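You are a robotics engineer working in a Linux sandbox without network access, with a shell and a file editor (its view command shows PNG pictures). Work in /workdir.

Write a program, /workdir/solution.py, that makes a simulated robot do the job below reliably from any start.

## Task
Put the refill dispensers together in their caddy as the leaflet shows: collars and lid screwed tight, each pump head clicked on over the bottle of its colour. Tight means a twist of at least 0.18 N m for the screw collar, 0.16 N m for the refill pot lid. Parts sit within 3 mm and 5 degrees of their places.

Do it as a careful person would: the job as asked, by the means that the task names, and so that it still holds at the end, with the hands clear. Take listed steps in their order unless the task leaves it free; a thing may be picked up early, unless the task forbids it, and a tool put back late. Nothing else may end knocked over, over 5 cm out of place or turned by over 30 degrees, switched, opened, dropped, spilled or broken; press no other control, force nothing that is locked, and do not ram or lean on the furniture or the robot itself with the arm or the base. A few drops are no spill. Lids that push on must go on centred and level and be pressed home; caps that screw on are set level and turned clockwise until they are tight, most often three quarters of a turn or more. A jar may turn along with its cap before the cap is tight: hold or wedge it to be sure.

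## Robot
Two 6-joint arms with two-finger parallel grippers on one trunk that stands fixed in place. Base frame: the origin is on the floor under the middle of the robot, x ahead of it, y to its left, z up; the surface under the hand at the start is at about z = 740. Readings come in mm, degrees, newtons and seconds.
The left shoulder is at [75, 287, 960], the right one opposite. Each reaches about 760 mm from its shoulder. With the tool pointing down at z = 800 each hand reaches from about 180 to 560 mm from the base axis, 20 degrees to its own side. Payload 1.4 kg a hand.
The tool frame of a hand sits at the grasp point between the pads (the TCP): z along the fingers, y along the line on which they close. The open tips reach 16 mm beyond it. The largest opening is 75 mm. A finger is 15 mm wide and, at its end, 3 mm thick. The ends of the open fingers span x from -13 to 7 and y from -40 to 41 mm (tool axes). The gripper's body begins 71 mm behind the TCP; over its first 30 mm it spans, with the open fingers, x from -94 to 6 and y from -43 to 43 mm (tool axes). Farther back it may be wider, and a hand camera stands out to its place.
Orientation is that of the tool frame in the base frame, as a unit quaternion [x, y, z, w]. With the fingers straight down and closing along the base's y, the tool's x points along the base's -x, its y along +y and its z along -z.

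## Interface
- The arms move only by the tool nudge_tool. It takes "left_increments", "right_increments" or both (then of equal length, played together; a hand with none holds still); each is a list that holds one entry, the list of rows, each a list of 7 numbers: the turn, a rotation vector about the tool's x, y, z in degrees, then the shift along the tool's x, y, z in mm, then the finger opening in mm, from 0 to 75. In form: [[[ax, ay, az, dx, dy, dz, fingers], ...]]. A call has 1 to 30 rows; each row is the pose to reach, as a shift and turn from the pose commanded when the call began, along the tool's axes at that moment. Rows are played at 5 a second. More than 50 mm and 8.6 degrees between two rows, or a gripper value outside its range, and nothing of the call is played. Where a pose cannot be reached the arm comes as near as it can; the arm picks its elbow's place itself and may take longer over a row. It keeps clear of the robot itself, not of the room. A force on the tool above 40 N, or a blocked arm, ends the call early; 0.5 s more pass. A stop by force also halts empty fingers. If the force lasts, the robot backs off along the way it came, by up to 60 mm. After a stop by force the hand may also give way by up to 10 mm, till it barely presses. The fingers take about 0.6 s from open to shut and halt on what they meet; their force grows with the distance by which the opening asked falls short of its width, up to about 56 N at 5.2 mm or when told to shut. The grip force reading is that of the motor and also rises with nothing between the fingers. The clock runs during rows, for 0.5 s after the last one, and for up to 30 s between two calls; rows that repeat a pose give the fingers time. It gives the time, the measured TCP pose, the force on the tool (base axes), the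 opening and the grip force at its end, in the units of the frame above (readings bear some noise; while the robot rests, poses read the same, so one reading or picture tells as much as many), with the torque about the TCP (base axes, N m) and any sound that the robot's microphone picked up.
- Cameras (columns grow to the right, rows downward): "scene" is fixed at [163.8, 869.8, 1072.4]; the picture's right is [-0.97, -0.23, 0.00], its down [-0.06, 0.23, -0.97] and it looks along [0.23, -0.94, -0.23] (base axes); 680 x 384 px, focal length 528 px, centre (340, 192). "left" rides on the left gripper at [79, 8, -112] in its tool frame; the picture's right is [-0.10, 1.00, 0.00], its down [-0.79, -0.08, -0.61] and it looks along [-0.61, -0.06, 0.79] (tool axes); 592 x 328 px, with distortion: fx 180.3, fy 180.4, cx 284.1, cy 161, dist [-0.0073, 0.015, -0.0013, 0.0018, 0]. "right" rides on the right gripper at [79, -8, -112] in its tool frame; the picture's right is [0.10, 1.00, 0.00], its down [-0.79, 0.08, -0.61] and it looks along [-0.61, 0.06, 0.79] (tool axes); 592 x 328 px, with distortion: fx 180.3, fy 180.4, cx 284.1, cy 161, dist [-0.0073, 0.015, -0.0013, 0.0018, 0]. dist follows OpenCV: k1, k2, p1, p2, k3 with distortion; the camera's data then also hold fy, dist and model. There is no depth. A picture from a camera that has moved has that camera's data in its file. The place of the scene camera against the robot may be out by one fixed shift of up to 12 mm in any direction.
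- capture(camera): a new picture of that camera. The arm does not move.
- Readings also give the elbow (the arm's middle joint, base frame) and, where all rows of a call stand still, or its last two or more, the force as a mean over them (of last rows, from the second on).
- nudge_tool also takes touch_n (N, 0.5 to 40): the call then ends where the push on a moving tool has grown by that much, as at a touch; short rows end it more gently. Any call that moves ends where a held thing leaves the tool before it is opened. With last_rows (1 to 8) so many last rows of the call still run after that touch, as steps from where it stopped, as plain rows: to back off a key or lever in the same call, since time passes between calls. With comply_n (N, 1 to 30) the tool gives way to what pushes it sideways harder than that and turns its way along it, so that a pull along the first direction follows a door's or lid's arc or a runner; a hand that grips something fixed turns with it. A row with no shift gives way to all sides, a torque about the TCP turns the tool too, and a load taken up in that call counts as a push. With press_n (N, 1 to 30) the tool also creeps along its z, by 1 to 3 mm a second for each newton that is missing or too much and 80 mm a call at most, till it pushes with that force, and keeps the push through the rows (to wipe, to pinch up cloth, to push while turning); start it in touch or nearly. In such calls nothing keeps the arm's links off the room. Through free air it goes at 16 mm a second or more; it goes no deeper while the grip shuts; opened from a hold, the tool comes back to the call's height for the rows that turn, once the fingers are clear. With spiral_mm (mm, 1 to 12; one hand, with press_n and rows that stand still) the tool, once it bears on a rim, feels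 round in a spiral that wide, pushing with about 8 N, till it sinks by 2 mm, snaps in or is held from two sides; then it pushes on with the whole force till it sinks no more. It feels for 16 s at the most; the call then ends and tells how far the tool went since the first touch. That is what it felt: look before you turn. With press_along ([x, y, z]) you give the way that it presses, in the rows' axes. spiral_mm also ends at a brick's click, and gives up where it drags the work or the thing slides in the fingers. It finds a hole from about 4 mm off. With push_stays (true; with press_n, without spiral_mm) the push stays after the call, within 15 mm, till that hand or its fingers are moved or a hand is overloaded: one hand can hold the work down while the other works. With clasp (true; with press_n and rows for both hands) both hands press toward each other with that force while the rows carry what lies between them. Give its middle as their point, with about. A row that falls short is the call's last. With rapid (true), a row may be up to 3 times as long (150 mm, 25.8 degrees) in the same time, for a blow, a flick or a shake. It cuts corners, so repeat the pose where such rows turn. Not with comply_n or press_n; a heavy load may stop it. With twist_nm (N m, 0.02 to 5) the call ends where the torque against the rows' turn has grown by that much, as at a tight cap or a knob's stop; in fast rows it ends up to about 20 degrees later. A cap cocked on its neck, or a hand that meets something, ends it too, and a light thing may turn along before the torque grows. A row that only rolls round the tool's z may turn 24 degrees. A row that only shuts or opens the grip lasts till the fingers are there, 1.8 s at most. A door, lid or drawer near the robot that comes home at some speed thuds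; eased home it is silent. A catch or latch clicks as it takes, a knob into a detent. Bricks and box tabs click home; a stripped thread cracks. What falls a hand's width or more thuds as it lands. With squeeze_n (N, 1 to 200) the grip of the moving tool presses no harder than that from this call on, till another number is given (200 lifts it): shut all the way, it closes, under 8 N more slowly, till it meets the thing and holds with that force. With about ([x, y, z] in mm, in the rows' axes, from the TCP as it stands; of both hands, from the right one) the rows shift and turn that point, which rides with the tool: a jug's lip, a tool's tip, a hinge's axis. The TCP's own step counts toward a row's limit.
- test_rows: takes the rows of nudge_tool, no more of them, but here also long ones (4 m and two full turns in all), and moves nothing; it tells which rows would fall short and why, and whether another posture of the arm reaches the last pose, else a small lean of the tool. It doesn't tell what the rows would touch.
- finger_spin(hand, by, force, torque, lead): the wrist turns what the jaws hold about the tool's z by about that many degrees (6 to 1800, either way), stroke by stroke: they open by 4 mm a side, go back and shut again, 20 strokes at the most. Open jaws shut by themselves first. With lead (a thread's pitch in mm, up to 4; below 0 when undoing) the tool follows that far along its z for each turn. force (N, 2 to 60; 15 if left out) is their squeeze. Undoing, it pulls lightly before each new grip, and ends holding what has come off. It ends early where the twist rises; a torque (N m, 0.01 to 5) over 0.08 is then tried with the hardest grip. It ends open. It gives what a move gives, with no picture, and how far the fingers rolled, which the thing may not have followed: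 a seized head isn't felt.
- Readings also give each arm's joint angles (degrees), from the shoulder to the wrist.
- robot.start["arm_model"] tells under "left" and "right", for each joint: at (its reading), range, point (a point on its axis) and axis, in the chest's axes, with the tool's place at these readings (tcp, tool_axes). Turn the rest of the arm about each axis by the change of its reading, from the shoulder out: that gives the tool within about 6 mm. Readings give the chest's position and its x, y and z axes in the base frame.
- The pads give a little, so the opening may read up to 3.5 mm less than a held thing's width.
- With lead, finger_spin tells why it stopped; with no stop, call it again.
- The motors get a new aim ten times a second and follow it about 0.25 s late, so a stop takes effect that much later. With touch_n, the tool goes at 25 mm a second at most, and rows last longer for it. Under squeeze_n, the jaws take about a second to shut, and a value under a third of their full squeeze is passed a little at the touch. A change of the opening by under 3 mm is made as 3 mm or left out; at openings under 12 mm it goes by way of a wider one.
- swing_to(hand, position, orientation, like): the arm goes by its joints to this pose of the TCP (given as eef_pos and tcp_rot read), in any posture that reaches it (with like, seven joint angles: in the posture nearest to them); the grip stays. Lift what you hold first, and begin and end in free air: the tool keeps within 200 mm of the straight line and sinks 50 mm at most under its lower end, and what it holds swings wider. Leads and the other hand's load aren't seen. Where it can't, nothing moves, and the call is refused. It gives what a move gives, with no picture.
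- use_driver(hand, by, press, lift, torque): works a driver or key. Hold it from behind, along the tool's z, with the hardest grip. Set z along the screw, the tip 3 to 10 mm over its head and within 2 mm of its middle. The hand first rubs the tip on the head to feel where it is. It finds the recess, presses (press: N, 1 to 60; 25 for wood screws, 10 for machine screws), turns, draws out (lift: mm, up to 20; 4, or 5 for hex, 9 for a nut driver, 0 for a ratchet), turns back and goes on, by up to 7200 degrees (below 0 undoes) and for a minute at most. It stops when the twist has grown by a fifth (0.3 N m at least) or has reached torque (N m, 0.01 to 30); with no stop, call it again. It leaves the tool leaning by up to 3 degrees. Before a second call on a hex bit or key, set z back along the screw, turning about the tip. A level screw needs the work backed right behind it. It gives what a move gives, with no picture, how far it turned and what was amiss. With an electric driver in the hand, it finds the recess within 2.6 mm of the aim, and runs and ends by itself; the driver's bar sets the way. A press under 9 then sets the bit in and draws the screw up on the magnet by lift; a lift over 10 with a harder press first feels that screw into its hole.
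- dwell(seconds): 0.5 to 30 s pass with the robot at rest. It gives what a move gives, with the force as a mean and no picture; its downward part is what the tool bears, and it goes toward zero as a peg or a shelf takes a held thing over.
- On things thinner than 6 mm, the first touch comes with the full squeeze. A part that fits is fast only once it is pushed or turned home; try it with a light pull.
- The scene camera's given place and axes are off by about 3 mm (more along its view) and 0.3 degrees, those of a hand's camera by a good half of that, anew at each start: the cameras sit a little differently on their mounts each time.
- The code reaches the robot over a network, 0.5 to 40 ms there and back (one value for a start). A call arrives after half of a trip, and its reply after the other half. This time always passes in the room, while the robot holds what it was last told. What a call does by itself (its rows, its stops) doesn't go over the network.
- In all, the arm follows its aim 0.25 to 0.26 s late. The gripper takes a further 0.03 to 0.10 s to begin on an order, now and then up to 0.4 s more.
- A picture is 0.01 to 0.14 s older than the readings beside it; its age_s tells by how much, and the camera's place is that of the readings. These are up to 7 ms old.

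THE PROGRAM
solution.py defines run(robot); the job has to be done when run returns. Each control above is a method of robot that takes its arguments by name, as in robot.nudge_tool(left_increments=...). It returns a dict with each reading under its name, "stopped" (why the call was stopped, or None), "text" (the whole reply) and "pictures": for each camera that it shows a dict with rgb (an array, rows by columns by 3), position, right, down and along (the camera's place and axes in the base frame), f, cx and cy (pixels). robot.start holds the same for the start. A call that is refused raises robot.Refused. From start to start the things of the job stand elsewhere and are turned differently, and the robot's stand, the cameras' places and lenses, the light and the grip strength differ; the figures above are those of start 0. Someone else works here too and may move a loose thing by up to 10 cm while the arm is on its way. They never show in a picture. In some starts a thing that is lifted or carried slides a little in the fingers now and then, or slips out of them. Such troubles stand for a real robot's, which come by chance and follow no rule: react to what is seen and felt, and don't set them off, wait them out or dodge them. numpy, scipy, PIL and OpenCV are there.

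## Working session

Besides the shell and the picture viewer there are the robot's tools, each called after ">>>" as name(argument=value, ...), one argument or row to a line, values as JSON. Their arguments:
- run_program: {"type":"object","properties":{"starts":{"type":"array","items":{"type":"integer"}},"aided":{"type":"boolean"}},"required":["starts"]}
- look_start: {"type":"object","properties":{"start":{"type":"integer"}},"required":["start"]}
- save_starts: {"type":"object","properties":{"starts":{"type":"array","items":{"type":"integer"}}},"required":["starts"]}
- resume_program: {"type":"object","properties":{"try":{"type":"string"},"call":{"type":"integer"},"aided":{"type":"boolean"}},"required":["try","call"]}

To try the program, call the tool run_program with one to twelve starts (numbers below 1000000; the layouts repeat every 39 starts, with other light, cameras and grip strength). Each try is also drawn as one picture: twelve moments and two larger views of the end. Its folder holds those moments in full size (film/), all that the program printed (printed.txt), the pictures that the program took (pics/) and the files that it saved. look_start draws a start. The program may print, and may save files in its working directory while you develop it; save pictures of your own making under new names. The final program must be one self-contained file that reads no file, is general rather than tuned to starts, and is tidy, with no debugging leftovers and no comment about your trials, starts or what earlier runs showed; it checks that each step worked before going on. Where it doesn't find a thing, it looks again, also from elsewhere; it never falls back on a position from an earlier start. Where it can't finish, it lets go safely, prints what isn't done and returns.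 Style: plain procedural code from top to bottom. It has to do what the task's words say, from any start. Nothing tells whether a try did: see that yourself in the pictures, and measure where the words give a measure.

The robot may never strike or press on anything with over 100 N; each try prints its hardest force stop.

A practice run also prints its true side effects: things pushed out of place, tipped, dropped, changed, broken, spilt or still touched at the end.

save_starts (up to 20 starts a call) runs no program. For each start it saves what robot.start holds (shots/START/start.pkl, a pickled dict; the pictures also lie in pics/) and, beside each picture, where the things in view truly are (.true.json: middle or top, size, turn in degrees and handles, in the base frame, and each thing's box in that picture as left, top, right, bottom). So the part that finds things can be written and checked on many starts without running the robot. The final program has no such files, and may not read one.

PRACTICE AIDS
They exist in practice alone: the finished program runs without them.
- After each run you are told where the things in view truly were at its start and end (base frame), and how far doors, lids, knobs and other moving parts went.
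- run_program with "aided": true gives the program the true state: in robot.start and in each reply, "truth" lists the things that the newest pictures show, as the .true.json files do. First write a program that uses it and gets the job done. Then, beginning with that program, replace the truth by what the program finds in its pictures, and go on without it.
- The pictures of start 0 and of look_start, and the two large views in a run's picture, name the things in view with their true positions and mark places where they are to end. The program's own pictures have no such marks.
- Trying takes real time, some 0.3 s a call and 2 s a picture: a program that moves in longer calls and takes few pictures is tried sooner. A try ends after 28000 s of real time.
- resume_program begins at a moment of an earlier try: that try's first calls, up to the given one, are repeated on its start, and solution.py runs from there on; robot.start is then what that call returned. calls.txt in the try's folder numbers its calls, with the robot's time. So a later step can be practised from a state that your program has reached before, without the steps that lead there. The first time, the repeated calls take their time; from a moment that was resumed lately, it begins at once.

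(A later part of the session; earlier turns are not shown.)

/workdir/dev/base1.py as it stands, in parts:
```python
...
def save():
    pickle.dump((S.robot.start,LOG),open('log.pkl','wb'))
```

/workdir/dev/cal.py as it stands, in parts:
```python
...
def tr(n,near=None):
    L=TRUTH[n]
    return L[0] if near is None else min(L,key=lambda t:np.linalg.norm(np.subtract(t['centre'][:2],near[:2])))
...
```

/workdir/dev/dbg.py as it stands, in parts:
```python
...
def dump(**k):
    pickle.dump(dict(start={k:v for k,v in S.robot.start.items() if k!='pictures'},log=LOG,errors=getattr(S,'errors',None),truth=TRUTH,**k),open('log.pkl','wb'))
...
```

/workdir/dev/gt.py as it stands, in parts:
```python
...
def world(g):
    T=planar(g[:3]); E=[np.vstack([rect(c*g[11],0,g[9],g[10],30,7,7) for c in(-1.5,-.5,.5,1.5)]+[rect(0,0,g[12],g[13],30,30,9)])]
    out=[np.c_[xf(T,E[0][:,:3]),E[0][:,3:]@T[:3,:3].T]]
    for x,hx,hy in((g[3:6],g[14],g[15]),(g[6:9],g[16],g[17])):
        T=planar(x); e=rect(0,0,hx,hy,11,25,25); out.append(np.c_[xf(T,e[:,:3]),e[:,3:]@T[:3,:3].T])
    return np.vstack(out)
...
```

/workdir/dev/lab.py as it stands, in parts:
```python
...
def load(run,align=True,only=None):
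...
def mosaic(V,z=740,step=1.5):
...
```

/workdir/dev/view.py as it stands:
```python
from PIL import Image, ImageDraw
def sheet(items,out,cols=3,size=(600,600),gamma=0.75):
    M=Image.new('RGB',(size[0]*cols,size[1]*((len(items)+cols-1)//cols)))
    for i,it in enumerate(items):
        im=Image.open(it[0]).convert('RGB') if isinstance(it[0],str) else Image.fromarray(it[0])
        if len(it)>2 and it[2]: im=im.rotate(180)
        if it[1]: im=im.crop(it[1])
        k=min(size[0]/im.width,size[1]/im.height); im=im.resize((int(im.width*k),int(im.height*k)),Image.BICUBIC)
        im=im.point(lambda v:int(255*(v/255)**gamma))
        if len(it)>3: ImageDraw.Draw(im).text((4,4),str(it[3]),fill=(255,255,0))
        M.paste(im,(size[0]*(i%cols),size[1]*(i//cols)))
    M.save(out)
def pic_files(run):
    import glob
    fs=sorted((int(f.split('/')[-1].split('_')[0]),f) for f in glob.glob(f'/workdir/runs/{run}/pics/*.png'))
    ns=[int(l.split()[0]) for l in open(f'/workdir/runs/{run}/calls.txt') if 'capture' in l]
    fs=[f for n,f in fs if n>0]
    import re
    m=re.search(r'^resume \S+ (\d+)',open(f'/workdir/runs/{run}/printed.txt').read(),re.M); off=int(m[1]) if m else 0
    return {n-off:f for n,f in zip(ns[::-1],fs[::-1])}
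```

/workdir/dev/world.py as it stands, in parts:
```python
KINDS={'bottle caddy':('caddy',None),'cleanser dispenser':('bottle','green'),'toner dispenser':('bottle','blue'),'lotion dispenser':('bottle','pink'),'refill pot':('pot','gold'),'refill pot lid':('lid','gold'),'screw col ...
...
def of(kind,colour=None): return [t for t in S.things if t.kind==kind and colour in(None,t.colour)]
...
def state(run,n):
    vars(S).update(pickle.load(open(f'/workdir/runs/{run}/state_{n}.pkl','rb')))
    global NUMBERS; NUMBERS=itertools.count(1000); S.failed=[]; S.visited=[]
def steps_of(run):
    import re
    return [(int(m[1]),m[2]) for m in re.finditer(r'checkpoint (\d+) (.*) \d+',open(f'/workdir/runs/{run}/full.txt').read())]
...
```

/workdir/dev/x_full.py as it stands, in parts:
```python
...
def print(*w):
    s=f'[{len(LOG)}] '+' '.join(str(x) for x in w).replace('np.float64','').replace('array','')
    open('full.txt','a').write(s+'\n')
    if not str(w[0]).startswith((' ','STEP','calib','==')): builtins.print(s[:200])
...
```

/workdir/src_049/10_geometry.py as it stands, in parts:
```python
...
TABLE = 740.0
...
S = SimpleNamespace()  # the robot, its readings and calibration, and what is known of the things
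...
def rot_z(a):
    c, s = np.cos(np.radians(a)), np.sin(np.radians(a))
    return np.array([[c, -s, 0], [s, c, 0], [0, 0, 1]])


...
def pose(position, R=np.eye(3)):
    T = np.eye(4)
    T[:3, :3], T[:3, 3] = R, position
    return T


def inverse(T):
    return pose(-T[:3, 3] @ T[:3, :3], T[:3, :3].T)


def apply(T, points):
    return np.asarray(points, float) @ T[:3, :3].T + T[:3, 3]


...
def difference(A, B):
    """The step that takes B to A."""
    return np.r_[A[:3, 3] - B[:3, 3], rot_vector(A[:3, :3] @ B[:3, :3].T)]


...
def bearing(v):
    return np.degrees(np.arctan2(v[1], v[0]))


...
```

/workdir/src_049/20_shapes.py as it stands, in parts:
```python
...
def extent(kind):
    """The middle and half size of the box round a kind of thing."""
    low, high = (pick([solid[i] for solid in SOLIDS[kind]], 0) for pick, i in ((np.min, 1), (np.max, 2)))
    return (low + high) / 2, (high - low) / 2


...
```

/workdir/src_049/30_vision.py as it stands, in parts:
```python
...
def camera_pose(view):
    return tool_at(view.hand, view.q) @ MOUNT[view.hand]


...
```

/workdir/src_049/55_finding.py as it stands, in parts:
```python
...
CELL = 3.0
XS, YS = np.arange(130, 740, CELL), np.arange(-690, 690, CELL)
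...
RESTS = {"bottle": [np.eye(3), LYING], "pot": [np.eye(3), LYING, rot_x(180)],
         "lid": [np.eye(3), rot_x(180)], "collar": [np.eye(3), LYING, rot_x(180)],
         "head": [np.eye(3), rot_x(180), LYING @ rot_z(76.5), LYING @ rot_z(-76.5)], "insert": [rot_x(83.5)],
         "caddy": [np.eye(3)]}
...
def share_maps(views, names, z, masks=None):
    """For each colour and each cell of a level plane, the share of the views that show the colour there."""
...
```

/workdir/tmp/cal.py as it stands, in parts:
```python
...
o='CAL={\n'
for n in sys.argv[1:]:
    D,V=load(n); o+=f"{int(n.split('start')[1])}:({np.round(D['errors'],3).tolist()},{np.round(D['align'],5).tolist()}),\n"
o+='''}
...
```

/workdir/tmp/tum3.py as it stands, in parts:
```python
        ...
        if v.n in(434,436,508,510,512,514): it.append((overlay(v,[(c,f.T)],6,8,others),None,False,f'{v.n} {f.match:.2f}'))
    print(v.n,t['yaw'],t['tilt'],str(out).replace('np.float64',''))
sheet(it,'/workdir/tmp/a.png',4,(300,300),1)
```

```bash
cd /workdir; awk -F'[][]' '$2<=150' runs/051_start86/full.txt | cut -c1-230 | grep -v "^ " | tail -n +18 | head -70
```

```text
[62]   refit caddy 168 0.98 0.002 [-0.66 -0.69  0.32 -0.15  0.02  0.02]
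[62]   lettering 1 8.600738
[64]   refit caddy 159 0.97 -0.001 [ 0.37  0.12 -0.05  0.03  0.02 -0.13]
[64]  plan caddy None [437.51 -82.55 755.2 ] 0 -83 8 15 [((3.0), 'right', (90, (7.5), 0), (90, (7.5), 0), ([360., -30., 740.]), 0)]
[66]   refit caddy 154 0.99 -0.001 [-0.1   0.18 -0.19  0.03  0.   -0.05]
[66]   refit caddy 154 0.99 -0.001 [ 0.07  0.01 -0.11  0.02 -0.    0.01]
[68]   refit caddy 148 0.98 0.0 [-0.06  0.08  0.02 -0.01 -0.04 -0.02]
[68]   refit caddy 303 0.98 -0.0 [ 0.05 -0.04 -0.    0.02 -0.03  0.01]
[71]   refit caddy 135 0.95 0.001 [-0.91  1.64  0.07  0.04 -0.01  0.15]
[71]   shut 20.5 [ 0.32  1.8   0.49 -0.18 -0.1  -0.17]
[73]   load caddy 135 0.97 0.0 [-0.01 -0.01  0.    0.   -0.01 -0.  ] 20.5
[76]   load caddy 137 0.97 0.0 [-0.67  0.52 -4.91  1.03  1.61  0.11] 20.5
[82]   refit caddy 150 0.74 0.007 [-3.21 -1.69  0.71  0.03 -0.05 -1.2 ]
[82]   caddy search 1 109 0.6894242233883597 [-32.58 -53.78  -0.17  -0.    -0.     0.05]
[88]   caddy search 2 322 0.573105585495342 [ 0.35 -2.02  1.59 -0.04  0.12 -0.72]
[100]   caddy search 6 586 0.6942566426795987 [-1.02 -0.16  4.12  1.12 -0.55  0.37]
[103]   aim here [ 0.1  -0.95 -0.7  -0.15  0.03 -0.11] 75.0
[103] the caddy to a handy place: the arm has been stopped
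[107]   refit caddy 160 0.82 0.003 [ 0.69 -3.44  0.34  0.04 -0.06 -0.69]
[109]   refit caddy 161 0.85 0.003 [ 0.07  0.39  0.33  0.05 -0.05  0.17]
[109]  plan caddy None [357.5  -34.77 756.38] 0 58 14 15 [((1.8), 'left', (270, (7.5), 0), (270, (7.5), 0), ([360., -30., 740.]), 0)]
[111]   refit caddy 155 0.69 0.002 [-0.43  0.66  0.34  0.07 -0.07  0.14]
[111]   refit caddy 154 0.72 0.002 [-0.07  0.14  0.3   0.08 -0.07  0.04]
[113]   refit caddy 148 0.69 0.001 [-0.12  0.23  0.12  0.15 -0.1  -0.15]
[113]   refit caddy 302 0.72 0.003 [ 0.06  0.14  0.28  0.24 -0.14  0.25]
[118] the caddy to a handy place: something is in the way
[122]   refit caddy 158 0.86 0.001 [ 0.16 -0.7   0.13  0.05  0.01 -0.08]
[124]   refit caddy 158 0.85 0.001 [-0.22 -0.05  0.11  0.05  0.01  0.01]
[124]  plan caddy None [356.8  -34.52 757.65] 1 58 14 15 [((3.0), 'left', (270, (22.5), 0), (270, (22.5), 0), ([360., -30., 740.]), 0)]
[126]   refit caddy 162 0.74 0.003 [ 0.75  0.46  0.55  0.11 -0.04 -0.28]
[126]   refit caddy 162 0.74 0.002 [-0.27  0.14  0.33  0.11 -0.03  0.09]
[128]   refit caddy 150 0.76 0.001 [ 0.45 -0.09  0.18  0.17 -0.07 -0.21]
[128]   refit caddy 313 0.84 0.005 [-1.2   1.65  1.36  0.74 -0.03  0.83]
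[131]   refit caddy 135 0.92 0.003 [-1.32 -0.7   0.53  0.21  0.11  0.09]
[131]   shut 20.5 [ 0.13 -1.2  -0.37 -0.28  0.17 -0.07]
[133]   load caddy 135 0.96 0.003 [-0.34  0.06 -0.01  0.23  0.26  0.11] 20.5
[135]   load caddy 135 0.95 0.003 [-0.21  0.06  0.03  0.12  0.13  0.03] 20.5
[141]   refit caddy 150 0.78 0.004 [-6.36  2.84  0.35  0.04 -0.08 -1.07]
[141] == checkpoint 141 the gold pot into its pocket 48
[141] STEP the gold pot into its pocket
[143]   find pot gold [(0.93, 0.93, [355.0, 204.0], 0), (0.93, 0.93, [355.0, 204.0], 0), (0.83, 0.93, [355.0, 203.0], 0), (0.62, 0.93, [355.0, 203.0], 0), (0.59, 0.93, [356.0, 203.0], 0)]
[143]  plan pot gold [354.78 203.5  768.  ] 0 61 30 6 [((4.9), 'left', (180, (0.0), 0), (270, (0.0), 0), ([401.62,  52.5 , 748.48]), 0)]
[145]   refit pot 132 0.58 -0.002 [-4.6  -0.8   0.    0.05 -0.01  0.91]
[145]   refit pot 132 0.95 0.058 [-2.09 -0.19  0.15  0.03 -0.02 -1.71]
[147]   refit pot 130 0.93 0.068 [-0.73 -0.44  0.2   0.02  0.02 -0.16]
[147]   refit pot 262 0.9 0.061 [ 0.31  0.4   0.43  0.01  0.01 -0.27]
[150]   refit pot 87 0.68 0.044 [-1.28  0.74  0.14  0.03 -0.04  0.01]
[150]   shut 39.1 [ 0.43 -1.43 -0.41 -0.09  0.16 -0.01]
```

View /workdir/runs/051_start86/film.png

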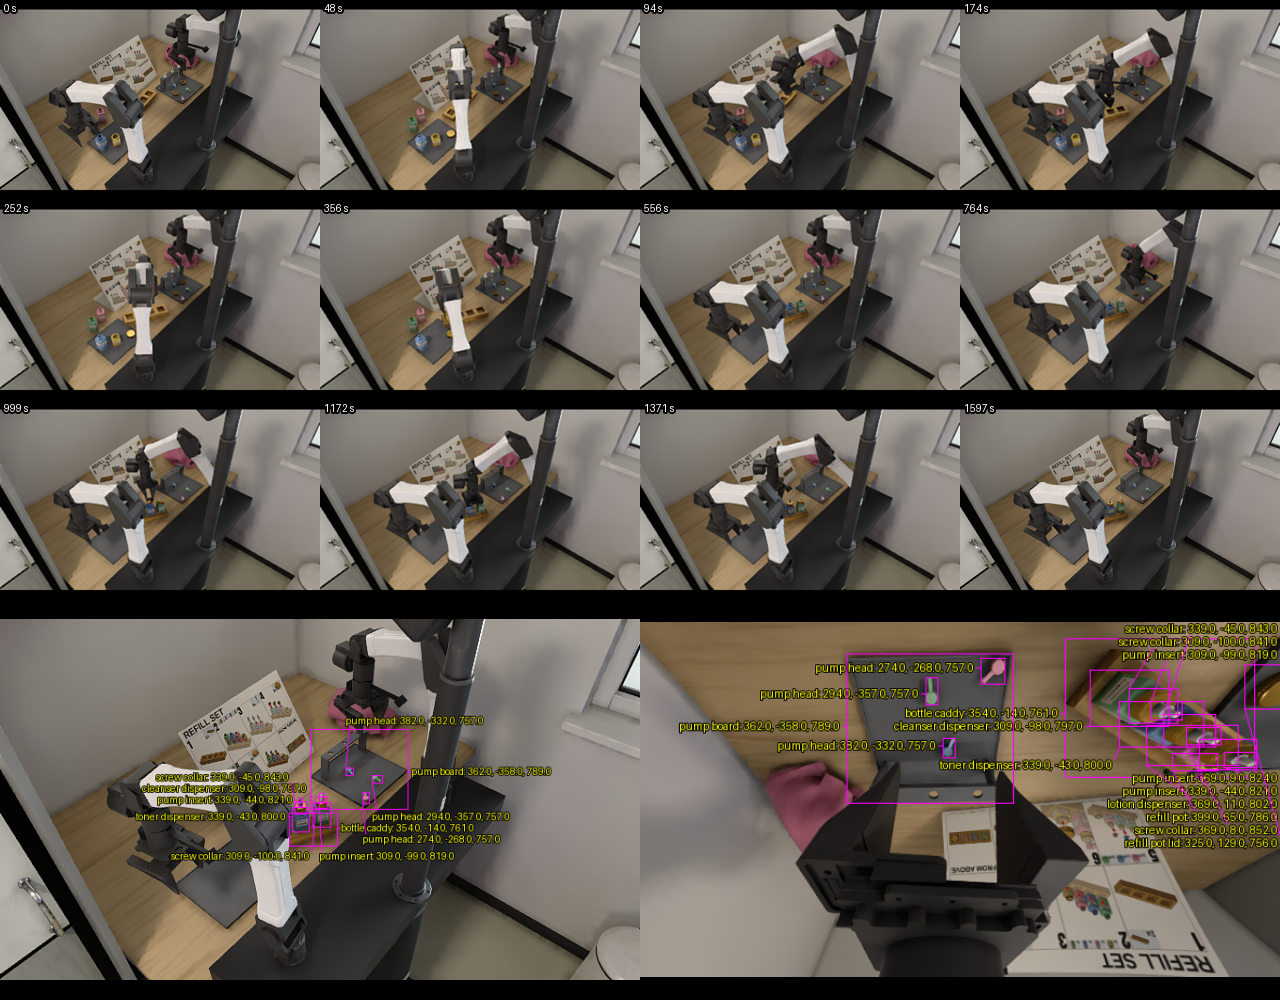

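```bash
cd /workdir; cat dev/world.py; sed -n 1,45p src/20_shapes.py; awk -F'[][]' '$2<=62' runs/051_start86/full.txt | cut -c1-200 | head -30
```

```text
KINDS={'bottle caddy':('caddy',None),'cleanser dispenser':('bottle','green'),'toner dispenser':('bottle','blue'),'lotion dispenser':('bottle','pink'),'refill pot':('pot','gold'),'refill pot lid':('lid','gold'),'screw collar':('collar','gold'),'pump head':('head',None),'pump insert':('insert','white'),'pump board':('board',None),'bottle board':('tray',None)}
def against(th,truth):
    ts=[t for n,L in truth.items() for t in L if n in KINDS and KINDS[n][0]==th.kind and KINDS[n][1] in (None,th.colour)]
    if not ts or th.T is None: return None
    c=apply(th.T,extent(th.kind)[0]); t=min(ts,key=lambda t:np.linalg.norm((c-t['centre'])[:2]))
    per={'bottle':90,'pot':90,'head':360,'caddy':360,'board':360,'tray':360}.get(th.kind,1e-3)
    return np.r_[c-t['centre'],wrap(bearing(th.T[:,0])-t['yaw'],per),tilt_of(th.T)-t['tilt']]
def of(kind,colour=None): return [t for t in S.things if t.kind==kind and colour in(None,t.colour)]
def alignment(D):
    """true frame -> my frame, from the things as they were just before being gripped"""
    caps=[l for l in D['log'] if l['call']=='capture']; P=[];Q=[]
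    for c,d in zip(caps,caps[1:]):
        for t,u in zip(c['things'],d['things']):
            if t[4] is None and u[4] is not None and t[3] is not None or (t[1]=='caddy' and t[4] is None and c['n']%5==0 and c['n']>100):
                ce=apply(t[3],extent(t[1])[0]); tr=[x['centre'] for x in c['truth'] if KINDS.get(x['name'],(0,))[0]==t[1] and np.linalg.norm(x['centre']-ce)<28]
                if tr: P.append(tr[0]); Q.append(ce)
    P=np.array(P);Q=np.array(Q); w=np.ones(len(P))
    for _ in range(6):
        p=(P*w[:,None]).sum(0)/w.sum(); q=(Q*w[:,None]).sum(0)/w.sum(); a=P-p;b=Q-q
        yaw=np.degrees(np.arctan2((w*(a[:,0]*b[:,1]-a[:,1]*b[:,0])).sum(),(w*(a[:,:2]*b[:,:2]).sum(1)).sum()))
        A=pose((q-rot_z(yaw)@p)*[1,1,0],rot_z(yaw)); r=np.linalg.norm((apply(A,P)-Q)[:,:2],axis=1); w=1/(1+(r/1.5)**2)
    return A,np.median(r)
def state(run,n):
    vars(S).update(pickle.load(open(f'/workdir/runs/{run}/state_{n}.pkl','rb')))
    global NUMBERS; NUMBERS=itertools.count(1000); S.failed=[]; S.visited=[]
def steps_of(run):
    import re
    return [(int(m[1]),m[2]) for m in re.finditer(r'checkpoint (\d+) (.*) \d+',open(f'/workdir/runs/{run}/full.txt').read())]
def as_at(v):
    """things as known at view v"""
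    for num,kind,col,T,held,seat in v.things:
        t=[t for t in S.things if t.number==num][0]; t.T,t.held,t.seat=T,held,seat
def upgrade():
    if not hasattr(S,'bay') or not any(t is S.bay for t in S.things): S.rack=of('rack')[0]; S.bay=new_thing('bay',S.rack.T)
# ---------------------------------------------------------------- shapes

def box(x, y, z0, z1, cx=0.0, cy=0.0):
    return False, np.array([cx - x, cy - y, z0], float), np.array([cx + x, cy + y, z1], float)


def drum(radius, z0, z1):
    return True, np.array([-radius, -radius, z0], float), np.array([radius, radius, z1], float)


JARS = ("bottle", "pot")
POCKETS = (-93.0, -31.0, 31.0, 93.0)
POCKET_HALF = 20.55
POCKET_FLOOR = 8.0
CADDY_TOP = 30.0
BOARD_TOP = 8.0
BOARD_RIM = 11.0
RACK_Y = 65.0
RACK_HOLES = (-70.0, 0.0, 70.0)

# Each thing's origin is the middle of its foot. The caddy's logo and a head's nozzle face -y.
SOLIDS = {
    "caddy": [box(128, 38, 0, CADDY_TOP)],
    "bottle": [box(20, 20, 0, 80), drum(11.2, 80, 94)],
    "pot": [box(20, 20, 0, 45), drum(18, 45, 56)],
    "lid": [drum(21.7, 0, 16)],
    "collar": [drum(15, 0, 17)],
    "head": [drum(9, 0, 18), box(3, 9, 11.5, 16, cy=-17)],
    "insert": [drum(2, 0, 62), drum(6.5, 62, 80), drum(11.2, 80, 82.3), drum(6, 82.3, 97), drum(3, 97, 108.8)],
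    "tray": [box(110, 100, 0, 8)],
    "board": [box(115, 110, 0, 8)],
    "rack": [box(100, 15, 84, 90), box(3, 15, 0, 84, cx=-97), box(3, 15, 0, 84, cx=97)],
    "bay": [box(100, 15, 0, 84)],  # the room under the rack's top
    "leaflet": [box(212, 100, low, low + 60, cy=100 + 0.35 * low) for low in range(0, 300, 60)],
    "wall": [box(600, 50, 0, 600, cy=50)],
    "cloth": [drum(30, 0, 60)],
    "shelf": [box(172, 440, 810, 897)],
}


@functools.lru_cache(None)
def extent(kind):
    """The middle and half size of the box round a kind of thing."""
    low, high = (pick([solid[i] for solid in SOLIDS[kind]], 0) for pick, i in ((np.min, 1), (np.max, 2)))
    return (low + high) / 2, (high - low) / 2
[0] == checkpoint 0 looking round 0
[0] STEP looking round
[58] calibration ['l', 'r', 'r', 'l', 'l', 'l', 'r', 'l', 'r', 'r', 'r', 'l', 'l', 'l', 'l', 'l', 'l', 'r', 'r', 'r', 'r', 'r', 'r'] [0.95 0.44 0.54 0.79 0.59 1.24 0.77 0.59 0.86 1.33 0.63 0.35 0.54 0
[58]   find bottle green [(0.88, 0.78, [512.0, 215.0], 0), (0.88, 0.76, [512.0, 215.0], 0), (0.82, 0.76, [511.0, 215.0], 0), (0.77, 0.78, [512.0, 215.0], 0), (0.78, 0.75, [512.0, 216.0], 0)]
[58]   find bottle blue [(0.9, 0.91, [389.0, 269.0], 0), (0.84, 0.91, [389.0, 269.0], 0), (0.82, 0.9, [390.0, 269.0], 0), (0.81, 0.91, [389.0, 269.0], 0), (0.75, 0.91, [389.0, 269.0], 0)]
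[58]   find bottle pink [(0.81, 0.84, [527.0, 143.0], 0), (0.77, 0.84, [527.0, 143.0], 0), (0.73, 0.83, [528.0, 142.0], 0), (0.71, 0.85, [528.0, 142.0], 0), (0.7, 0.85, [530.0, 141.0], 0)]
[58]   find pot gold [(0.91, 0.88, [354.0, 204.0], 0), (0.91, 0.89, [354.0, 204.0], 0), (0.91, 0.88, [354.0, 204.0], 0), (0.89, 0.89, [354.0, 204.0], 0), (0.88, 0.88, [354.0, 204.0], 0)]
[58]   find collar gold [(0.97, 0.88, [326.0, -289.0], 0), (0.96, 0.83, [352.0, -404.0], 0), (0.92, 0.87, [488.0, -466.0], 0), (0.71, 0.87, [488.0, -467.0], 180), (0.57, 0.88, [329.0, -287.0], 180)]
[58]   find collar gold [(0.96, 0.83, [352.0, -404.0], 0), (0.92, 0.87, [488.0, -466.0], 0), (0.71, 0.87, [488.0, -467.0], 180), (0.74, 0.81, [478.0, -456.0], 90), (0.66, 0.83, [357.0, -406.0], 180)]
[58]   find collar gold [(0.92, 0.87, [488.0, -466.0], 0), (0.71, 0.87, [488.0, -467.0], 180), (0.74, 0.81, [478.0, -456.0], 90), (0.41, 0.67, [334.0, 122.0], 0), (0.36, 0.67, [327.0, 128.0], 180)]
[58]   find lid gold [(0.94, 0.88, [330.0, 118.0], 0), (0.47, 0.88, [330.0, 117.0], 180), (0.72, 0.23, [187.0, 594.0], 0), (0.66, 0.25, [246.0, 561.0], 0), (0.63, 0.25, [250.0, 560.0], 180)]
[58]   find head green [(0.91, 0.86, [293.0, -365.0], 0), (0.71, 0.76, [296.0, -356.0], 90), (0.63, 0.75, [296.0, -374.0], 90)]
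[58]   find head blue [(0.9, 0.87, [381.0, -346.0], 0), (0.66, 0.77, [382.0, -355.0], 90), (0.65, 0.79, [389.0, -341.0], 90)]
[58]   find head pink [(0.9, 0.82, [261.0, -270.0], 0), (0.6, 0.75, [253.0, -272.0], 90), (0.58, 0.75, [265.0, -262.0], 90)]
[58] == checkpoint 58 the caddy to a handy place 41
[58] STEP the caddy to a handy place
[60]   refit caddy 161 0.97 -0.001 [-0.12  0.08 -0.07 -0.    0.01  0.1 ]
[62]   refit caddy 168 0.98 0.002 [-0.66 -0.69  0.32 -0.15  0.02  0.02]
[62]   lettering 1 8.600738
```

```bash
cd /workdir; cat dev/lab.py; cat dev/dbg.py | head -60; ls shots/8 shots/8/pics; du -sh runs; df -h . | tail -1
```

```text
import glob, pickle, sys, time, os, json
for f in sorted(glob.glob('/workdir/src/*.py')): exec(compile(open(f).read(),f,'exec'))
sys.path.insert(0,'/workdir/dev')
from view import *
np.set_printoptions(precision=2, suppress=True, linewidth=200)
def T_of(p,q): return pose(p,Rotation.from_quat(q).as_matrix())
def camT(p):
    R=np.array([p['right'],p['down'],p['along']]).T; U,_,V=np.linalg.svd(R); return pose(p['position'],U@V)
def overlay(view,items,k=3,crop=None,others=()):
    im=cv2.resize(view.lens['rgb'],None,fx=k,fy=k,interpolation=cv2.INTER_CUBIC)
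    cs,_=cv2.findContours(cv2.resize(view.free,None,fx=k,fy=k,interpolation=cv2.INTER_NEAREST),cv2.RETR_LIST,cv2.CHAIN_APPROX_NONE); cv2.drawContours(im,cs,-1,(0,0,255),1)
    allp=[]
    for th,T in items:
        P,uv,n=visible_edges(view,th,T,[o for o in others if o is not th])
        if not len(P): continue
        d,s=nearest_edges(view.image,uv,n,2); allp.append(uv)
        for a,e,q in zip(uv,d,s): cv2.circle(im,tuple(np.round((a+.5)*k-.5).astype(int)),1 if k<5 else 2,(0,255,0) if abs(e)<.6 and q>10 else (255,0,0),-1)
    if crop and allp:
        uv=np.vstack(allp); lo=np.maximum(uv.min(0)-crop,0)*k; hi=(uv.max(0)+crop)*k; im=im[int(lo[1]):int(hi[1]),int(lo[0]):int(hi[0])]
    return np.ascontiguousarray(im[::-1,::-1])
def truths(st,L):
    TR={}
    for l in [st]+L:
        for t in l.get('truth',[]): TR[t['name'],tuple(t['centre'])]=t
    return list(TR.values())
def load(run,align=True,only=None):
    D=pickle.load(open(f'/workdir/runs/{run}/log.pkl','rb'))
    S.zero={};S.stand={};S.flange={}; set_errors(D['errors']); V=[]; files=pic_files(run); w=dict(left=75,right=75)
    for l in D['log']:
        if l['call']=='capture':
            h=l['args']['camera']
            if h=='scene': continue
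            if only and l['n'] not in only: continue
            if 'rgb' not in l['pictures'][h]: l['pictures'][h]['rgb']=np.array(Image.open(files[l['n']]).convert('RGB'))
            v=make_view(h,l['pictures'][h],l['q'][h],w[h]); v.n=l['n']; v.truth=l.get('truth'); v.things=l.get('things'); V.append(v)
        elif 'left_width' in l: w={h:l[h+'_width'] for h in SIDE}
    if align and D['truth']:
        t=D['truth']['bottle caddy'][0]; T=pose([*t['centre'][:2],740],rot_z(t['yaw']))
        fs=[s for s in (sight_caddy(v,[T]) for v in V[:22:3]) if s and np.linalg.norm(s.T[:3,3]-T[:3,3])<25]
        d=np.median([difference(s.T,T) for s in fs],0); d[2:5]=0; A=T@inverse(moved(T,d)); D['align']=A
        for h in SIDE: S.stand[h]=A@S.stand[h]
        for v in V: v.camera=camera_pose(v)
    return D,V
def mosaic(V,z=740,step=1.5):
    xs,ys=np.arange(100,800,step),np.arange(-650,650,step); acc=0;W=0
    for v in V:
        im,ok=top_view(v,z,xs,ys); g=np.stack(np.broadcast_arrays(xs[:,None],ys[None,:],float(z)),-1)-v.camera[:3,3]
        w=ok*(abs(g[...,2])/np.linalg.norm(g,axis=2))**12; acc=acc+im*w[...,None]; W=W+w
    im=(acc/(W[...,None]+1e-12)).astype(np.uint8)[::-1,::-1].copy()
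    for x in range(100,800,100): cv2.line(im,(0,int((xs[-1]-x)/step)),(len(ys),int((xs[-1]-x)/step)),(0,255,255),1)
    for y in range(-600,650,100): cv2.line(im,(int((ys[-1]-y)/step),0),(int((ys[-1]-y)/step),len(xs)),(0,255,255) if y else (255,0,0),1)
    return im
def load2(run,n):
    ns={}; exec(open('/workdir/dev/cal.py').read().split('def use_cal')[0],ns)
    D=pickle.load(open(f'/workdir/runs/{run}/log.pkl','rb'))
    S.zero={};S.stand={};S.flange={}; set_errors(np.array(ns['CAL'][n][0])); V={}; w={h:D['start'][h+'_width'] for h in SIDE}
    for h in SIDE: S.stand[h]=np.array(ns['CAL'][n][1])@S.stand[h]
    for l in D['log']:
        if l['call']=='capture':
            h=l['args']['camera']
            if h=='scene': continue
            v=make_view(h,l['pictures'][h],l['q'][h],w[h]); v.n=l['n']; v.truth=l.get('truth'); v.w=w[h]; V[v.n]=v
        elif 'left_width' in l: w={h:l[h+'_width'] for h in SIDE}
    return D,V
def rectify(v,O,ex,ey,us,vs,k=6,grid=10):
    u=np.arange(us[0],us[1],1/k); w=np.arange(vs[1],vs[0],-1/k)
    P=np.array(O,float)+u[None,:,None]*np.array(ex)+w[:,None,None]*np.array(ey)
    im=sample(v.lens['rgb'],project(v.lens,v.camera,P),cv2.INTER_CUBIC).copy()
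    for a in range(-300,300,grid):
        for b in range(-300,300,grid):
            if us[0]<a<us[1] and vs[0]<b<vs[1]: cv2.circle(im,(int((a-us[0])*k),int((vs[1]-b)*k)),2 if a and b else 3,(255,0,0),-1)
    return im
def facing(v,p,us,vs,k=6,grid=10):
    d=unit((np.array(p,float)-v.camera[:3,3])*[1,1,0]); return rectify(v,p,np.cross(d,UP),UP,us,vs,k,grid)
def zoom(v,p,half=40,k=5):
    u=project(v.lens,v.camera,np.array([p],float))[0]; im=cv2.getRectSubPix(v.lens['rgb'],(2*half,2*half),tuple(map(float,np.round(u)+.5)))
    return cv2.resize(im[::-1,::-1],None,fx=k,fy=k,interpolation=cv2.INTER_CUBIC)
def scatter(xs,ys,lim,title,size=300):
    im=np.full((size,size,3),255,np.uint8); f=lambda v,l:int(size/2+v/l*size/2)
    for g in np.arange(-5,5,.5): cv2.line(im,(f(g,lim[0]),0),(f(g,lim[0]),size),(220,)*3 if g else (0,0,0)); cv2.line(im,(0,f(g,lim[1])),(size,f(g,lim[1])),(220,)*3 if g else (0,0,0))
    for (x,y),c in zip(zip(xs,ys),[(255,0,0),(0,0,255),(0,160,0),(0,0,0)]):
        for a,b in zip(x,y): cv2.circle(im,(f(a,lim[0]),f(-b,lim[1])),2,c,-1)
    cv2.putText(im,title,(4,14),0,.45,(0,0,0)); return im
def load3(run):
    import re
    D,V=load(run,False); w=open(f'/workdir/runs/{run}/printed.txt').read().strip().split('\n')[-1]
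    a=[float(x) for x in re.findall(r'-?\d+\.?\d*',w)]; t=D['truth']['bottle caddy'][0]
    T=pose(a[:3],rot_z(t['yaw']+wrap(a[3]-t['yaw'],180))); D['caddy']=pose([*t['centre'][:2],740],rot_z(t['yaw'])); A=D['caddy']@inverse(T)
    for h in SIDE: S.stand[h]=A@S.stand[h]
    for v in V: v.camera=camera_pose(v)
    return D,V
S.wood={}
def classes(v):
    im=np.zeros(v.image.shape,np.uint8)
    for k,c in dict(green=(0,200,0),blue=(0,90,255),pink=(255,0,200),gold=(255,200,0),grey=(70,70,70),white=(255,255,255)).items(): im[colours(v)[k]]=c
    return im
import pickle, time, builtins, traceback
LOG=[]; TRUTH={}
class Spy:
    def __init__(s,robot): s.r=robot; s.start=robot.start; s.Refused=robot.Refused; s.note(robot.start)
    def note(s,r):
        for t in r.get('truth',[]) or []:
            k=t['name']
            if k in('pump insert','screw collar','pump head'):
                TRUTH[k]=[u for u in TRUTH.get(k,[]) if np.linalg.norm(np.subtract(u['centre'],t['centre']))>15]+[t]
            else: TRUTH[k]=[t]
    def __getattr__(s,name):
        def f(**k):
            r=getattr(s.r,name)(**k); s.note(r)
            LOG.append(dict(call=name,args=k,**{a:({c:{u:v for u,v in p.items() if u!='rgb'} for c,p in b.items()} if a=='pictures' else b) for a,b in r.items()},things=[(t.number,t.kind,t.colour,None if t.T is None else t.T.copy(),t.held,t.seat) for t in S.things if t.kind in RESTS] if name=='capture' else None,q={h:S.q[h]+S.slack[h] for h in S.q},opening=dict(S.opening),n=len(LOG)+1)); return r
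        return f
def dump(**k):
    pickle.dump(dict(start={k:v for k,v in S.robot.start.items() if k!='pictures'},log=LOG,errors=getattr(S,'errors',None),truth=TRUTH,**k),open('log.pkl','wb'))
def truth_pose(t):
    return pose([t['centre'][0],t['centre'][1],t['foot_top_z'][0]],rot_z(t['yaw']))
np.set_printoptions(precision=2, suppress=True, linewidth=200)
def checkpoint(tag=''):
    n=len(LOG)+getattr(S,'calls0',0); d={k:v for k,v in vars(S).items() if k not in('robot','reading')}; d['calls0']=n
    pickle.dump(d,open(f'state_{n}.pkl','wb')); print('== checkpoint',n,tag,round(time.process_time()))
def restore(robot,run,n):
    begin(Spy(robot)); vars(S).update(pickle.load(open(f'/workdir/runs/{run}/state_{n}.pkl','rb')))
    global NUMBERS; NUMBERS=itertools.count(1000)
def resync(robot):
    S.slack={h:np.zeros(6) for h in SIDE}; S.q={}; take(robot.start)
    for h in SIDE:
        S.opening[h]=75.0 if width(h)>70 else float(width(h)); aim_here(h)
def true_of(key,near):
    ts=[t for t in LOG[-1].get('truth') or [] if key in t['name']]
    t=min(ts,key=lambda t:np.linalg.norm(np.subtract(t['centre'][:2],near[:2])),default=None)
    return None if t is None else (t['centre'],t['yaw'],t['tilt'])
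shots/8:
pics
start.pkl

shots/8/pics:
000_left.json
000_left.png
000_left.true.json
000_right.json
000_right.png
000_right.true.json
000_scene.json
000_scene.png
000_scene.true.json
7.3G	runs
/dev/vda        252G  9.8G   72G  12% /
```

```bash
cd /workdir; export OMP_NUM_THREADS=1 OPENBLAS_NUM_THREADS=1; cat > tmp/fu.py <<'E'
"""furniture estimates against the layout's truth"""
exec(open('/workdir/dev/lab.py').read()); exec(open('/workdir/dev/world.py').read())
def layout(n):
    T={}
    for d in [f'/workdir/shots/{n%39}/pics']:
        for f in glob.glob(d+'/*.true.json'):
            j=json.load(open(f)); j=j if isinstance(j,list) else j.get('things',j)
            for t in j: T[t['name'],tuple(np.round(np.array(t['centre'])/5))]=t
    return list(T.values())
def frame(L):
    P=[];Q=[]
    for th in S.things:
        if th.kind in RESTS and th.kind!='insert' and th.T is not None:
            c=apply(th.T,extent(th.kind)[0]); tr=[x['centre'] for x in L if KINDS.get(x['name'],(0,))[0]==th.kind and np.linalg.norm(x['centre']-c)<28]
            if tr: P.append(tr[0]); Q.append(c)
    P=np.array(P);Q=np.array(Q); p=P.mean(0);q=Q.mean(0);a=P-p;b=Q-q
    yaw=np.degrees(np.arctan2((a[:,0]*b[:,1]-a[:,1]*b[:,0]).sum(),(a[:,:2]*b[:,:2]).sum()))
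    return pose((q-rot_z(yaw)@p)*[1,1,0],rot_z(yaw))
if __name__=='__main__':
  for d in sorted(sum([glob.glob(f'/workdir/runs/{r}_*') for r in sys.argv[1:]],[])):
    run=d.split('/')[-1]; st=steps_of(run); state(run,st[1][0]); L=layout(int(run.split('start')[1])); A=frame(L); out=[]
    for kind,name in (('tray','bottle board'),('board','pump board')):
        t=[x for x in L if x['name']==name]
        if t:
            e=difference(of(kind)[0].T,A@pose([*t[0]['centre'][:2],740],rot_z(t[0]['yaw'])))[[0,1,5]]; out.append(e)
        else: out.append(np.zeros(3))
    if np.abs(out).max()>4: print(run,*[o.round(1) for o in out])
E
python3 tmp/fu.py 039 041 049 050 051
```

```text
051_start85 [243.2 410.3  -2.3] [0. 0. 0.]
051_start86 [256.9 406.8  -2.3] [ 0.3 -0.3 -0.1]
```

```bash
cd /workdir; export OMP_NUM_THREADS=1 OPENBLAS_NUM_THREADS=1; rm -f tmp/a.png; cat > tmp/fv.py <<'E'
exec(open('/workdir/dev/lab.py').read()); exec(open('/workdir/dev/world.py').read())
ims=[]
for run in sys.argv[1:]:
    n=steps_of(run)[1][0]; state(run,n); D,V=load(run,False,set(range(n+1))); state(run,n)
    for v in V: v.camera=camera_pose(v)
    wood,grey,pale=share_maps(V,("wood","grey","pale"),TABLE+4)
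    print(len(V),[(t.kind,t.T[:2,3].round()) for t in of('tray')+of('board')+of('leaflet')+of('wall')])
    m=cv2.resize(mosaic(V,744,3),(460,233)); c=(np.dstack([wood,grey,pale*0])*255).astype(np.uint8)[::-1,::-1]
    ims.append(np.hstack([cv2.resize(m,None,fx=1.5,fy=1.5),cv2.resize(cv2.resize(c,(460,233)),None,fx=1.5,fy=1.5)]))
Image.fromarray(np.vstack(ims)).save('tmp/a.png')
E
python3 tmp/fv.py 051_start85 051_start86 041_start47
```

```text
26 [('tray', array([630., 603.])), ('board', array([ 356., -339.])), ('leaflet', array([574., -72.])), ('wall', array([400., 685.])), ('wall', array([ 400., -685.]))]
26 [('tray', array([628., 597.])), ('board', array([ 353., -368.])), ('leaflet', array([ 529., -162.])), ('wall', array([400., 685.])), ('wall', array([ 400., -685.]))]
26 [('tray', array([369., 191.])), ('board', array([ 353., -367.])), ('leaflet', array([ 529., -162.])), ('wall', array([400., 486.])), ('wall', array([ 400., -685.]))]
```

View /workdir/tmp/a.png

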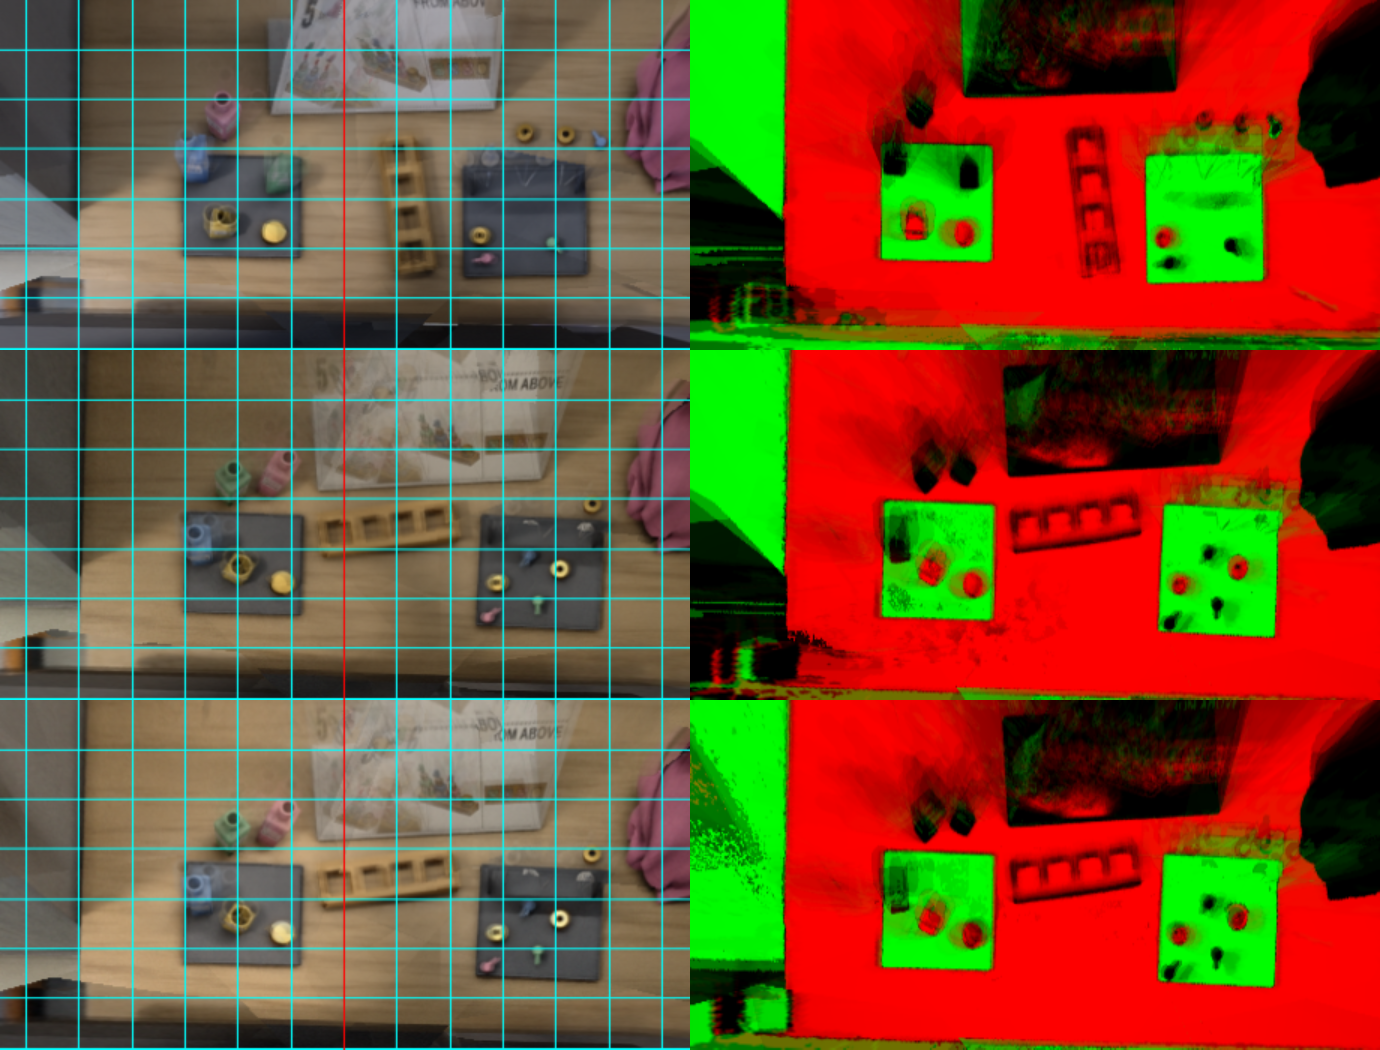

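```bash
cd /workdir; export OMP_NUM_THREADS=1 OPENBLAS_NUM_THREADS=1; mkdir -p cache; cat > tmp/fc.py <<'E'
exec(open('/workdir/tmp/fu.py').read().split("if __name__")[0])
runs=sorted(d.split('/')[-1] for r in sys.argv[2:] for d in glob.glob(f'/workdir/runs/{r}_*'))
for run in runs[int(sys.argv[1])::2]:
    if os.path.exists(f'/workdir/cache/maps_{run}.pkl'): continue
    try:
        n=steps_of(run)[1][0]; state(run,n); D,V=load(run,False,set(range(n+1))); state(run,n)
        for v in V: v.camera=camera_pose(v)
        maps=share_maps(V,("wood","grey","pale"),TABLE+4); pink=share_maps(V,("pink",),TABLE+25)[0]
        L=layout(int(run.split('start')[1]))
        pickle.dump(dict(maps=maps.astype(np.float16),pink=pink.astype(np.float16),A=frame(L),L=L,things=[(t.kind,t.T) for t in S.things]),open(f'/workdir/cache/maps_{run}.pkl','wb'))
    except Exception as e: print(run,repr(e))
E
(python3 tmp/fc.py 0 036 037 038 039 041 049 050 051 & python3 tmp/fc.py 1 036 037 038 039 041 049 050 051; wait) 2>&1 | tail; ls cache | wc -l
```

```text
036_start54 IndexError('list index out of range')
82
```

```bash
cd /workdir; export OMP_NUM_THREADS=1 OPENBLAS_NUM_THREADS=1; cat > tmp/ft.py <<'E'
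exec(open('/workdir/tmp/fu.py').read().split("if __name__")[0])
def scores(layers,yaw):
    reach=80; offsets=np.stack(np.meshgrid(*[CELL*np.arange(-reach,reach+1)]*2,indexing="ij"),-1); x,y=np.moveaxis(offsets@rot_z(yaw)[:2,:2],-1,0); score=0
    for image,x0,x1,y0,y1,weight in layers:
        inside=np.clip(np.minimum.reduce([x-x0,x1-x,y-y0,y1-y])/CELL+0.5,0,1)
        score=score+cv2.filter2D(image,-1,(weight*inside).astype(np.float32),borderType=cv2.BORDER_CONSTANT)
    return score
X,Y=np.meshgrid(XS,YS,indexing='ij'); R={}
for f in sorted(glob.glob('cache/maps_*')):
    d=pickle.load(open(f,'rb')); wood,grey,pale=d['maps'].astype(np.float32)
    for kind,name,side in (('tray','bottle board',Y>0),('board','pump board',Y<0)):
        t=[x for x in d['L'] if x['name']==name]
        if not t: continue
        T=d['A']@pose([*t[0]['centre'][:2],740],rot_z(t[0]['yaw'])); a,b=extent(kind)[1][:2]
        for tag,layers in dict(old=[(grey-wood,-a,a,-b,b,1),(wood,-a-20,a+20,-b-20,b+20,1),(wood,-a,a,-b,b,-1)],
              new=[(grey-wood,-a,a,-b,b,1),(wood-grey,-a-25,a+25,-b-25,b+25,2),(wood-grey,-a,a,-b,b,-2)],
              pale=[(pale-wood,-a,a,-b,b,1),(wood-pale,-a-25,a+25,-b-25,b+25,2),(wood-pale,-a,a,-b,b,-2)],
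              wood=[(1-2*wood,-a,a,-b,b,1),(2*wood-1,-a-25,a+25,-b-25,b+25,2),(2*wood-1,-a,a,-b,b,-2)]).items():
            s=scores(layers,bearing(T[:,0])); dist=np.hypot(X-T[0,3],Y-T[1,3]); i=np.where(side&(dist<60),s,-1e9).argmax()
            R.setdefault((kind,tag),[]).append((s.flat[i]/max(s[side&(dist>=80)].max(),1),dist.flat[i]))
for k,v in R.items(): v=np.array(v); print(k,len(v),np.sort(v[:,0])[:5].round(2),np.sort(v[:,1])[-4:].round(1))
E
python3 tmp/ft.py
```

```text
('tray', 'old') 49 [0.95 0.99 1.03 1.07 1.13] [4.3 4.3 4.4 4.5]
('tray', 'new') 49 [1.58 1.65 1.68 1.73 1.74] [3.4 3.5 3.5 3.9]
('tray', 'pale') 49 [1.55 1.56 1.57 1.57 1.57] [4.3 4.3 4.4 4.5]
('tray', 'wood') 49 [1.51 1.51 1.52 1.53 1.53] [4.3 4.4 4.4 4.5]
('board', 'old') 43 [1.5  1.57 1.58 1.59 1.59] [3.  3.6 4.  5.8]
('board', 'new') 43 [1.58 1.59 1.72 1.78 1.8 ] [3.3 3.6 4.  5.8]
('board', 'pale') 43 [1.57 1.58 1.66 1.71 1.75] [3.3 4.  4.1 5.8]
('board', 'wood') 43 [1.23 1.23 1.24 1.25 1.29] [3.3 4.  4.1 5.8]
```

```bash
cd /workdir; export OMP_NUM_THREADS=1 OPENBLAS_NUM_THREADS=1; grep -n '"grey"\|grey' src/*.py | cut -c1-160; cat > tmp/fl.py <<'E'
exec(open('/workdir/tmp/fu.py').read().split("if __name__")[0])
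R={}
for f in sorted(glob.glob('cache/maps_*')):
    d=pickle.load(open(f,'rb')); n=int(f.split('start')[1][:-4]); B=inverse(d['A']); th=d['things']
    g=lambda k:[B@T for kind,T in th if kind==k]
    lf=g('leaflet')[0]; b=g('board')[0]
    R.setdefault((round(b[0,3]/50),round((b[1,3]+5)/50)),[]).append((n,*(lf[:2,3]-b[:2,3]).round(),round(bearing(lf[:,0])),*[round(T[1,3]) for T in g('wall')],len(g('cloth'))))
for k,v in sorted(R.items()):
    v=np.array(v); print(k,len(v),'leaflet',v[:,1:4].min(0),v[:,1:4].max(0),'walls',sorted(set(v[:,4])),sorted(set(v[:,5])),'cloth',v[:,6].min(),v[:,6].max())
E
python3 tmp/fl.py | sed 's/np.float64//g' | cut -c1-260
```

```text
src/35_colours.py:28:                 "grey": neutral & (light < -0.15), "white": neutral & (light >= -0.15)}
src/55_finding.py:79:    wood, grey, pale = share_maps(views, ("wood", "grey", "pale"), TABLE + 4)
src/55_finding.py:84:        layers = [(grey - wood, -a, a, -b, b, 1), (wood, -a - 20, a + 20, -b - 20, b + 20, 1), (wood, -a, a, -b, b, -1)]
(7, -7) 4 leaflet [170. 210. -87.] [212. 272. -84.] walls [(493.0), (496.0), (692.0), (695.0)] [(-678.0), (-677.0), (-675.0), (-674.0)] cloth 11.0 12.0
(7, -6) 4 leaflet [148. 196. -89.] [192. 253. -86.] walls [(542.0), (545.0), (679.0)] [(-679.0), (-669.0), (-667.0)] cloth 16.0 17.0
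(7, -5) 3 leaflet [177. 281. -93.] [210. 345. -92.] walls [(591.0), (593.0)] [(-621.0), (-618.0)] cloth 16.0 17.0
(7, -4) 6 leaflet [158. 196. -89.] [208. 253. -81.] walls [(637.0), (638.0), (640.0), (642.0), (647.0), (655.0)] [(-582.0), (-572.0), (-571.0), (-569.0)] cloth 15.0 16.0
(8, -7) 2 leaflet [149. 293. -93.] [151. 294. -93.] walls [(493.0), (503.0)] [(-700.0), (-693.0)] cloth 10.0 11.0
(8, -6) 8 leaflet [183. 206. -91.] [209. 283. -88.] walls [(536.0), (540.0), (541.0), (544.0), (553.0)] [(-685.0), (-678.0), (-669.0), (-668.0)] cloth 15.0 16.0
(8, -5) 11 leaflet [157. 241. -94.] [216. 303. -87.] walls [(584.0), (586.0), (587.0), (588.0), (590.0), (591.0), (598.0)] [(-643.0), (-622.0), (-621.0), (-619.0), (-616.0)] cloth 15.0 19.0
(8, -4) 7 leaflet [187. 226. -97.] [212. 273. -87.] walls [(637.0), (640.0), (644.0), (649.0), (650.0), (651.0)] [(-582.0), (-581.0), (-580.0), (-572.0), (-571.0)] cloth 16.0 16.0
(8, -3) 3 leaflet [146. 286. -97.] [210. 349. -91.] walls [(689.0), (691.0), (696.0)] [(-537.0), (-524.0)] cloth 16.0 16.0
(9, -7) 3 leaflet [180. 230. -90.] [207. 294. -84.] walls [(491.0), (692.0)] [(-694.0), (-677.0)] cloth 8.0 12.0
(9, -6) 13 leaflet [ 195.   20. -103.] [283. 610. -83.] walls [(542.0), (543.0), (546.0), (551.0), (553.0), (554.0), (694.0)] [(-680.0), (-679.0), (-677.0), (-676.0), (-675.0), (-670.0), (-667.0), (-666.0)] cloth 12.0 14.0
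(9, -5) 8 leaflet [190. 180. -97.] [214. 289. -85.] walls [(584.0), (585.0), (588.0), (591.0), (598.0), (606.0), (609.0)] [(-629.0), (-628.0), (-621.0), (-620.0), (-618.0)] cloth 12.0 14.0
(9, -4) 10 leaflet [180. 192. -91.] [207. 336. -80.] walls [(635.0), (638.0), (641.0), (643.0), (648.0), (651.0), (652.0)] [(-701.0), (-584.0), (-580.0), (-571.0), (-570.0), (-569.0), (-568.0)] cloth 12.0 13.0
```

```bash
cd /workdir; export OMP_NUM_THREADS=1 OPENBLAS_NUM_THREADS=1; cat > tmp/fl.py <<'E'
exec(open('/workdir/tmp/fu.py').read().split("if __name__")[0])
R={}
for f in sorted(glob.glob('cache/maps_*')):
    d=pickle.load(open(f,'rb')); n=int(f.split('start')[1][:-4]); B=inverse(d['A']); th=d['things']
    g=lambda k:[B@T for kind,T in th if kind==k]
    lf=g('leaflet')[0]; b=g('board')[0]; w=[round(T[1,3]-b[1,3]) for T in g('wall')]
    R.setdefault(n%39,[]).append((f[11:-4],*[int(x) for x in (*(lf[:2,3]-b[:2,3]).round(),round(bearing(lf[:,0])))],w))
for k,v in sorted(R.items()):
    a=np.array([x[1:4]+tuple(x[4]) for x in v])
    if np.ptp(a,axis=0).max()>20 or abs(a[:,3]-845).max()>25 or abs(a[:,4]+365).max()>45 or a[:,0].max()>225: print(k,v)
E
python3 tmp/fl.py | cut -c1-330
```

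```text
7 [('041_start46', 212, 270, -87, [825, -345]), ('051_start85', 212, 272, -87, [1025, -345])]
8 [('041_start47', 171, 210, -85, [854, -316]), ('051_start86', 170, 211, -84, [1054, -316])]
10 [('051_start88', 207, 294, -84, [1047, -322])]
15 [('037_start93', 157, 262, -91, [855, -386]), ('041_start15', 158, 264, -91, [844, -365])]
18 [('037_start18', 201, 266, -84, [837, -392]), ('038_start57', 276, 610, -90, [977, -394]), ('039_start96', 195, 276, -84, [825, -384])]
25 [('038_start25', 183, 192, -88, [857, -495]), ('049_start64', 180, 196, -90, [845, -364]), ('050_start64', 181, 192, -88, [844, -365])]
28 [('037_start67', 209, 288, -86, [861, -373]), ('038_start106', 210, 289, -86, [866, -371]), ('039_start28', 203, 287, -86, [840, -362]), ('041_start28', 203, 289, -86, [839, -363])]
29 [('038_start29', 155, 250, -86, [985, -373]), ('039_start68', 148, 253, -86, [848, -363])]
30 [('037_start108', 208, 304, -92, [859, -373]), ('038_start147', 283, 20, -88, [859, -374])]
```

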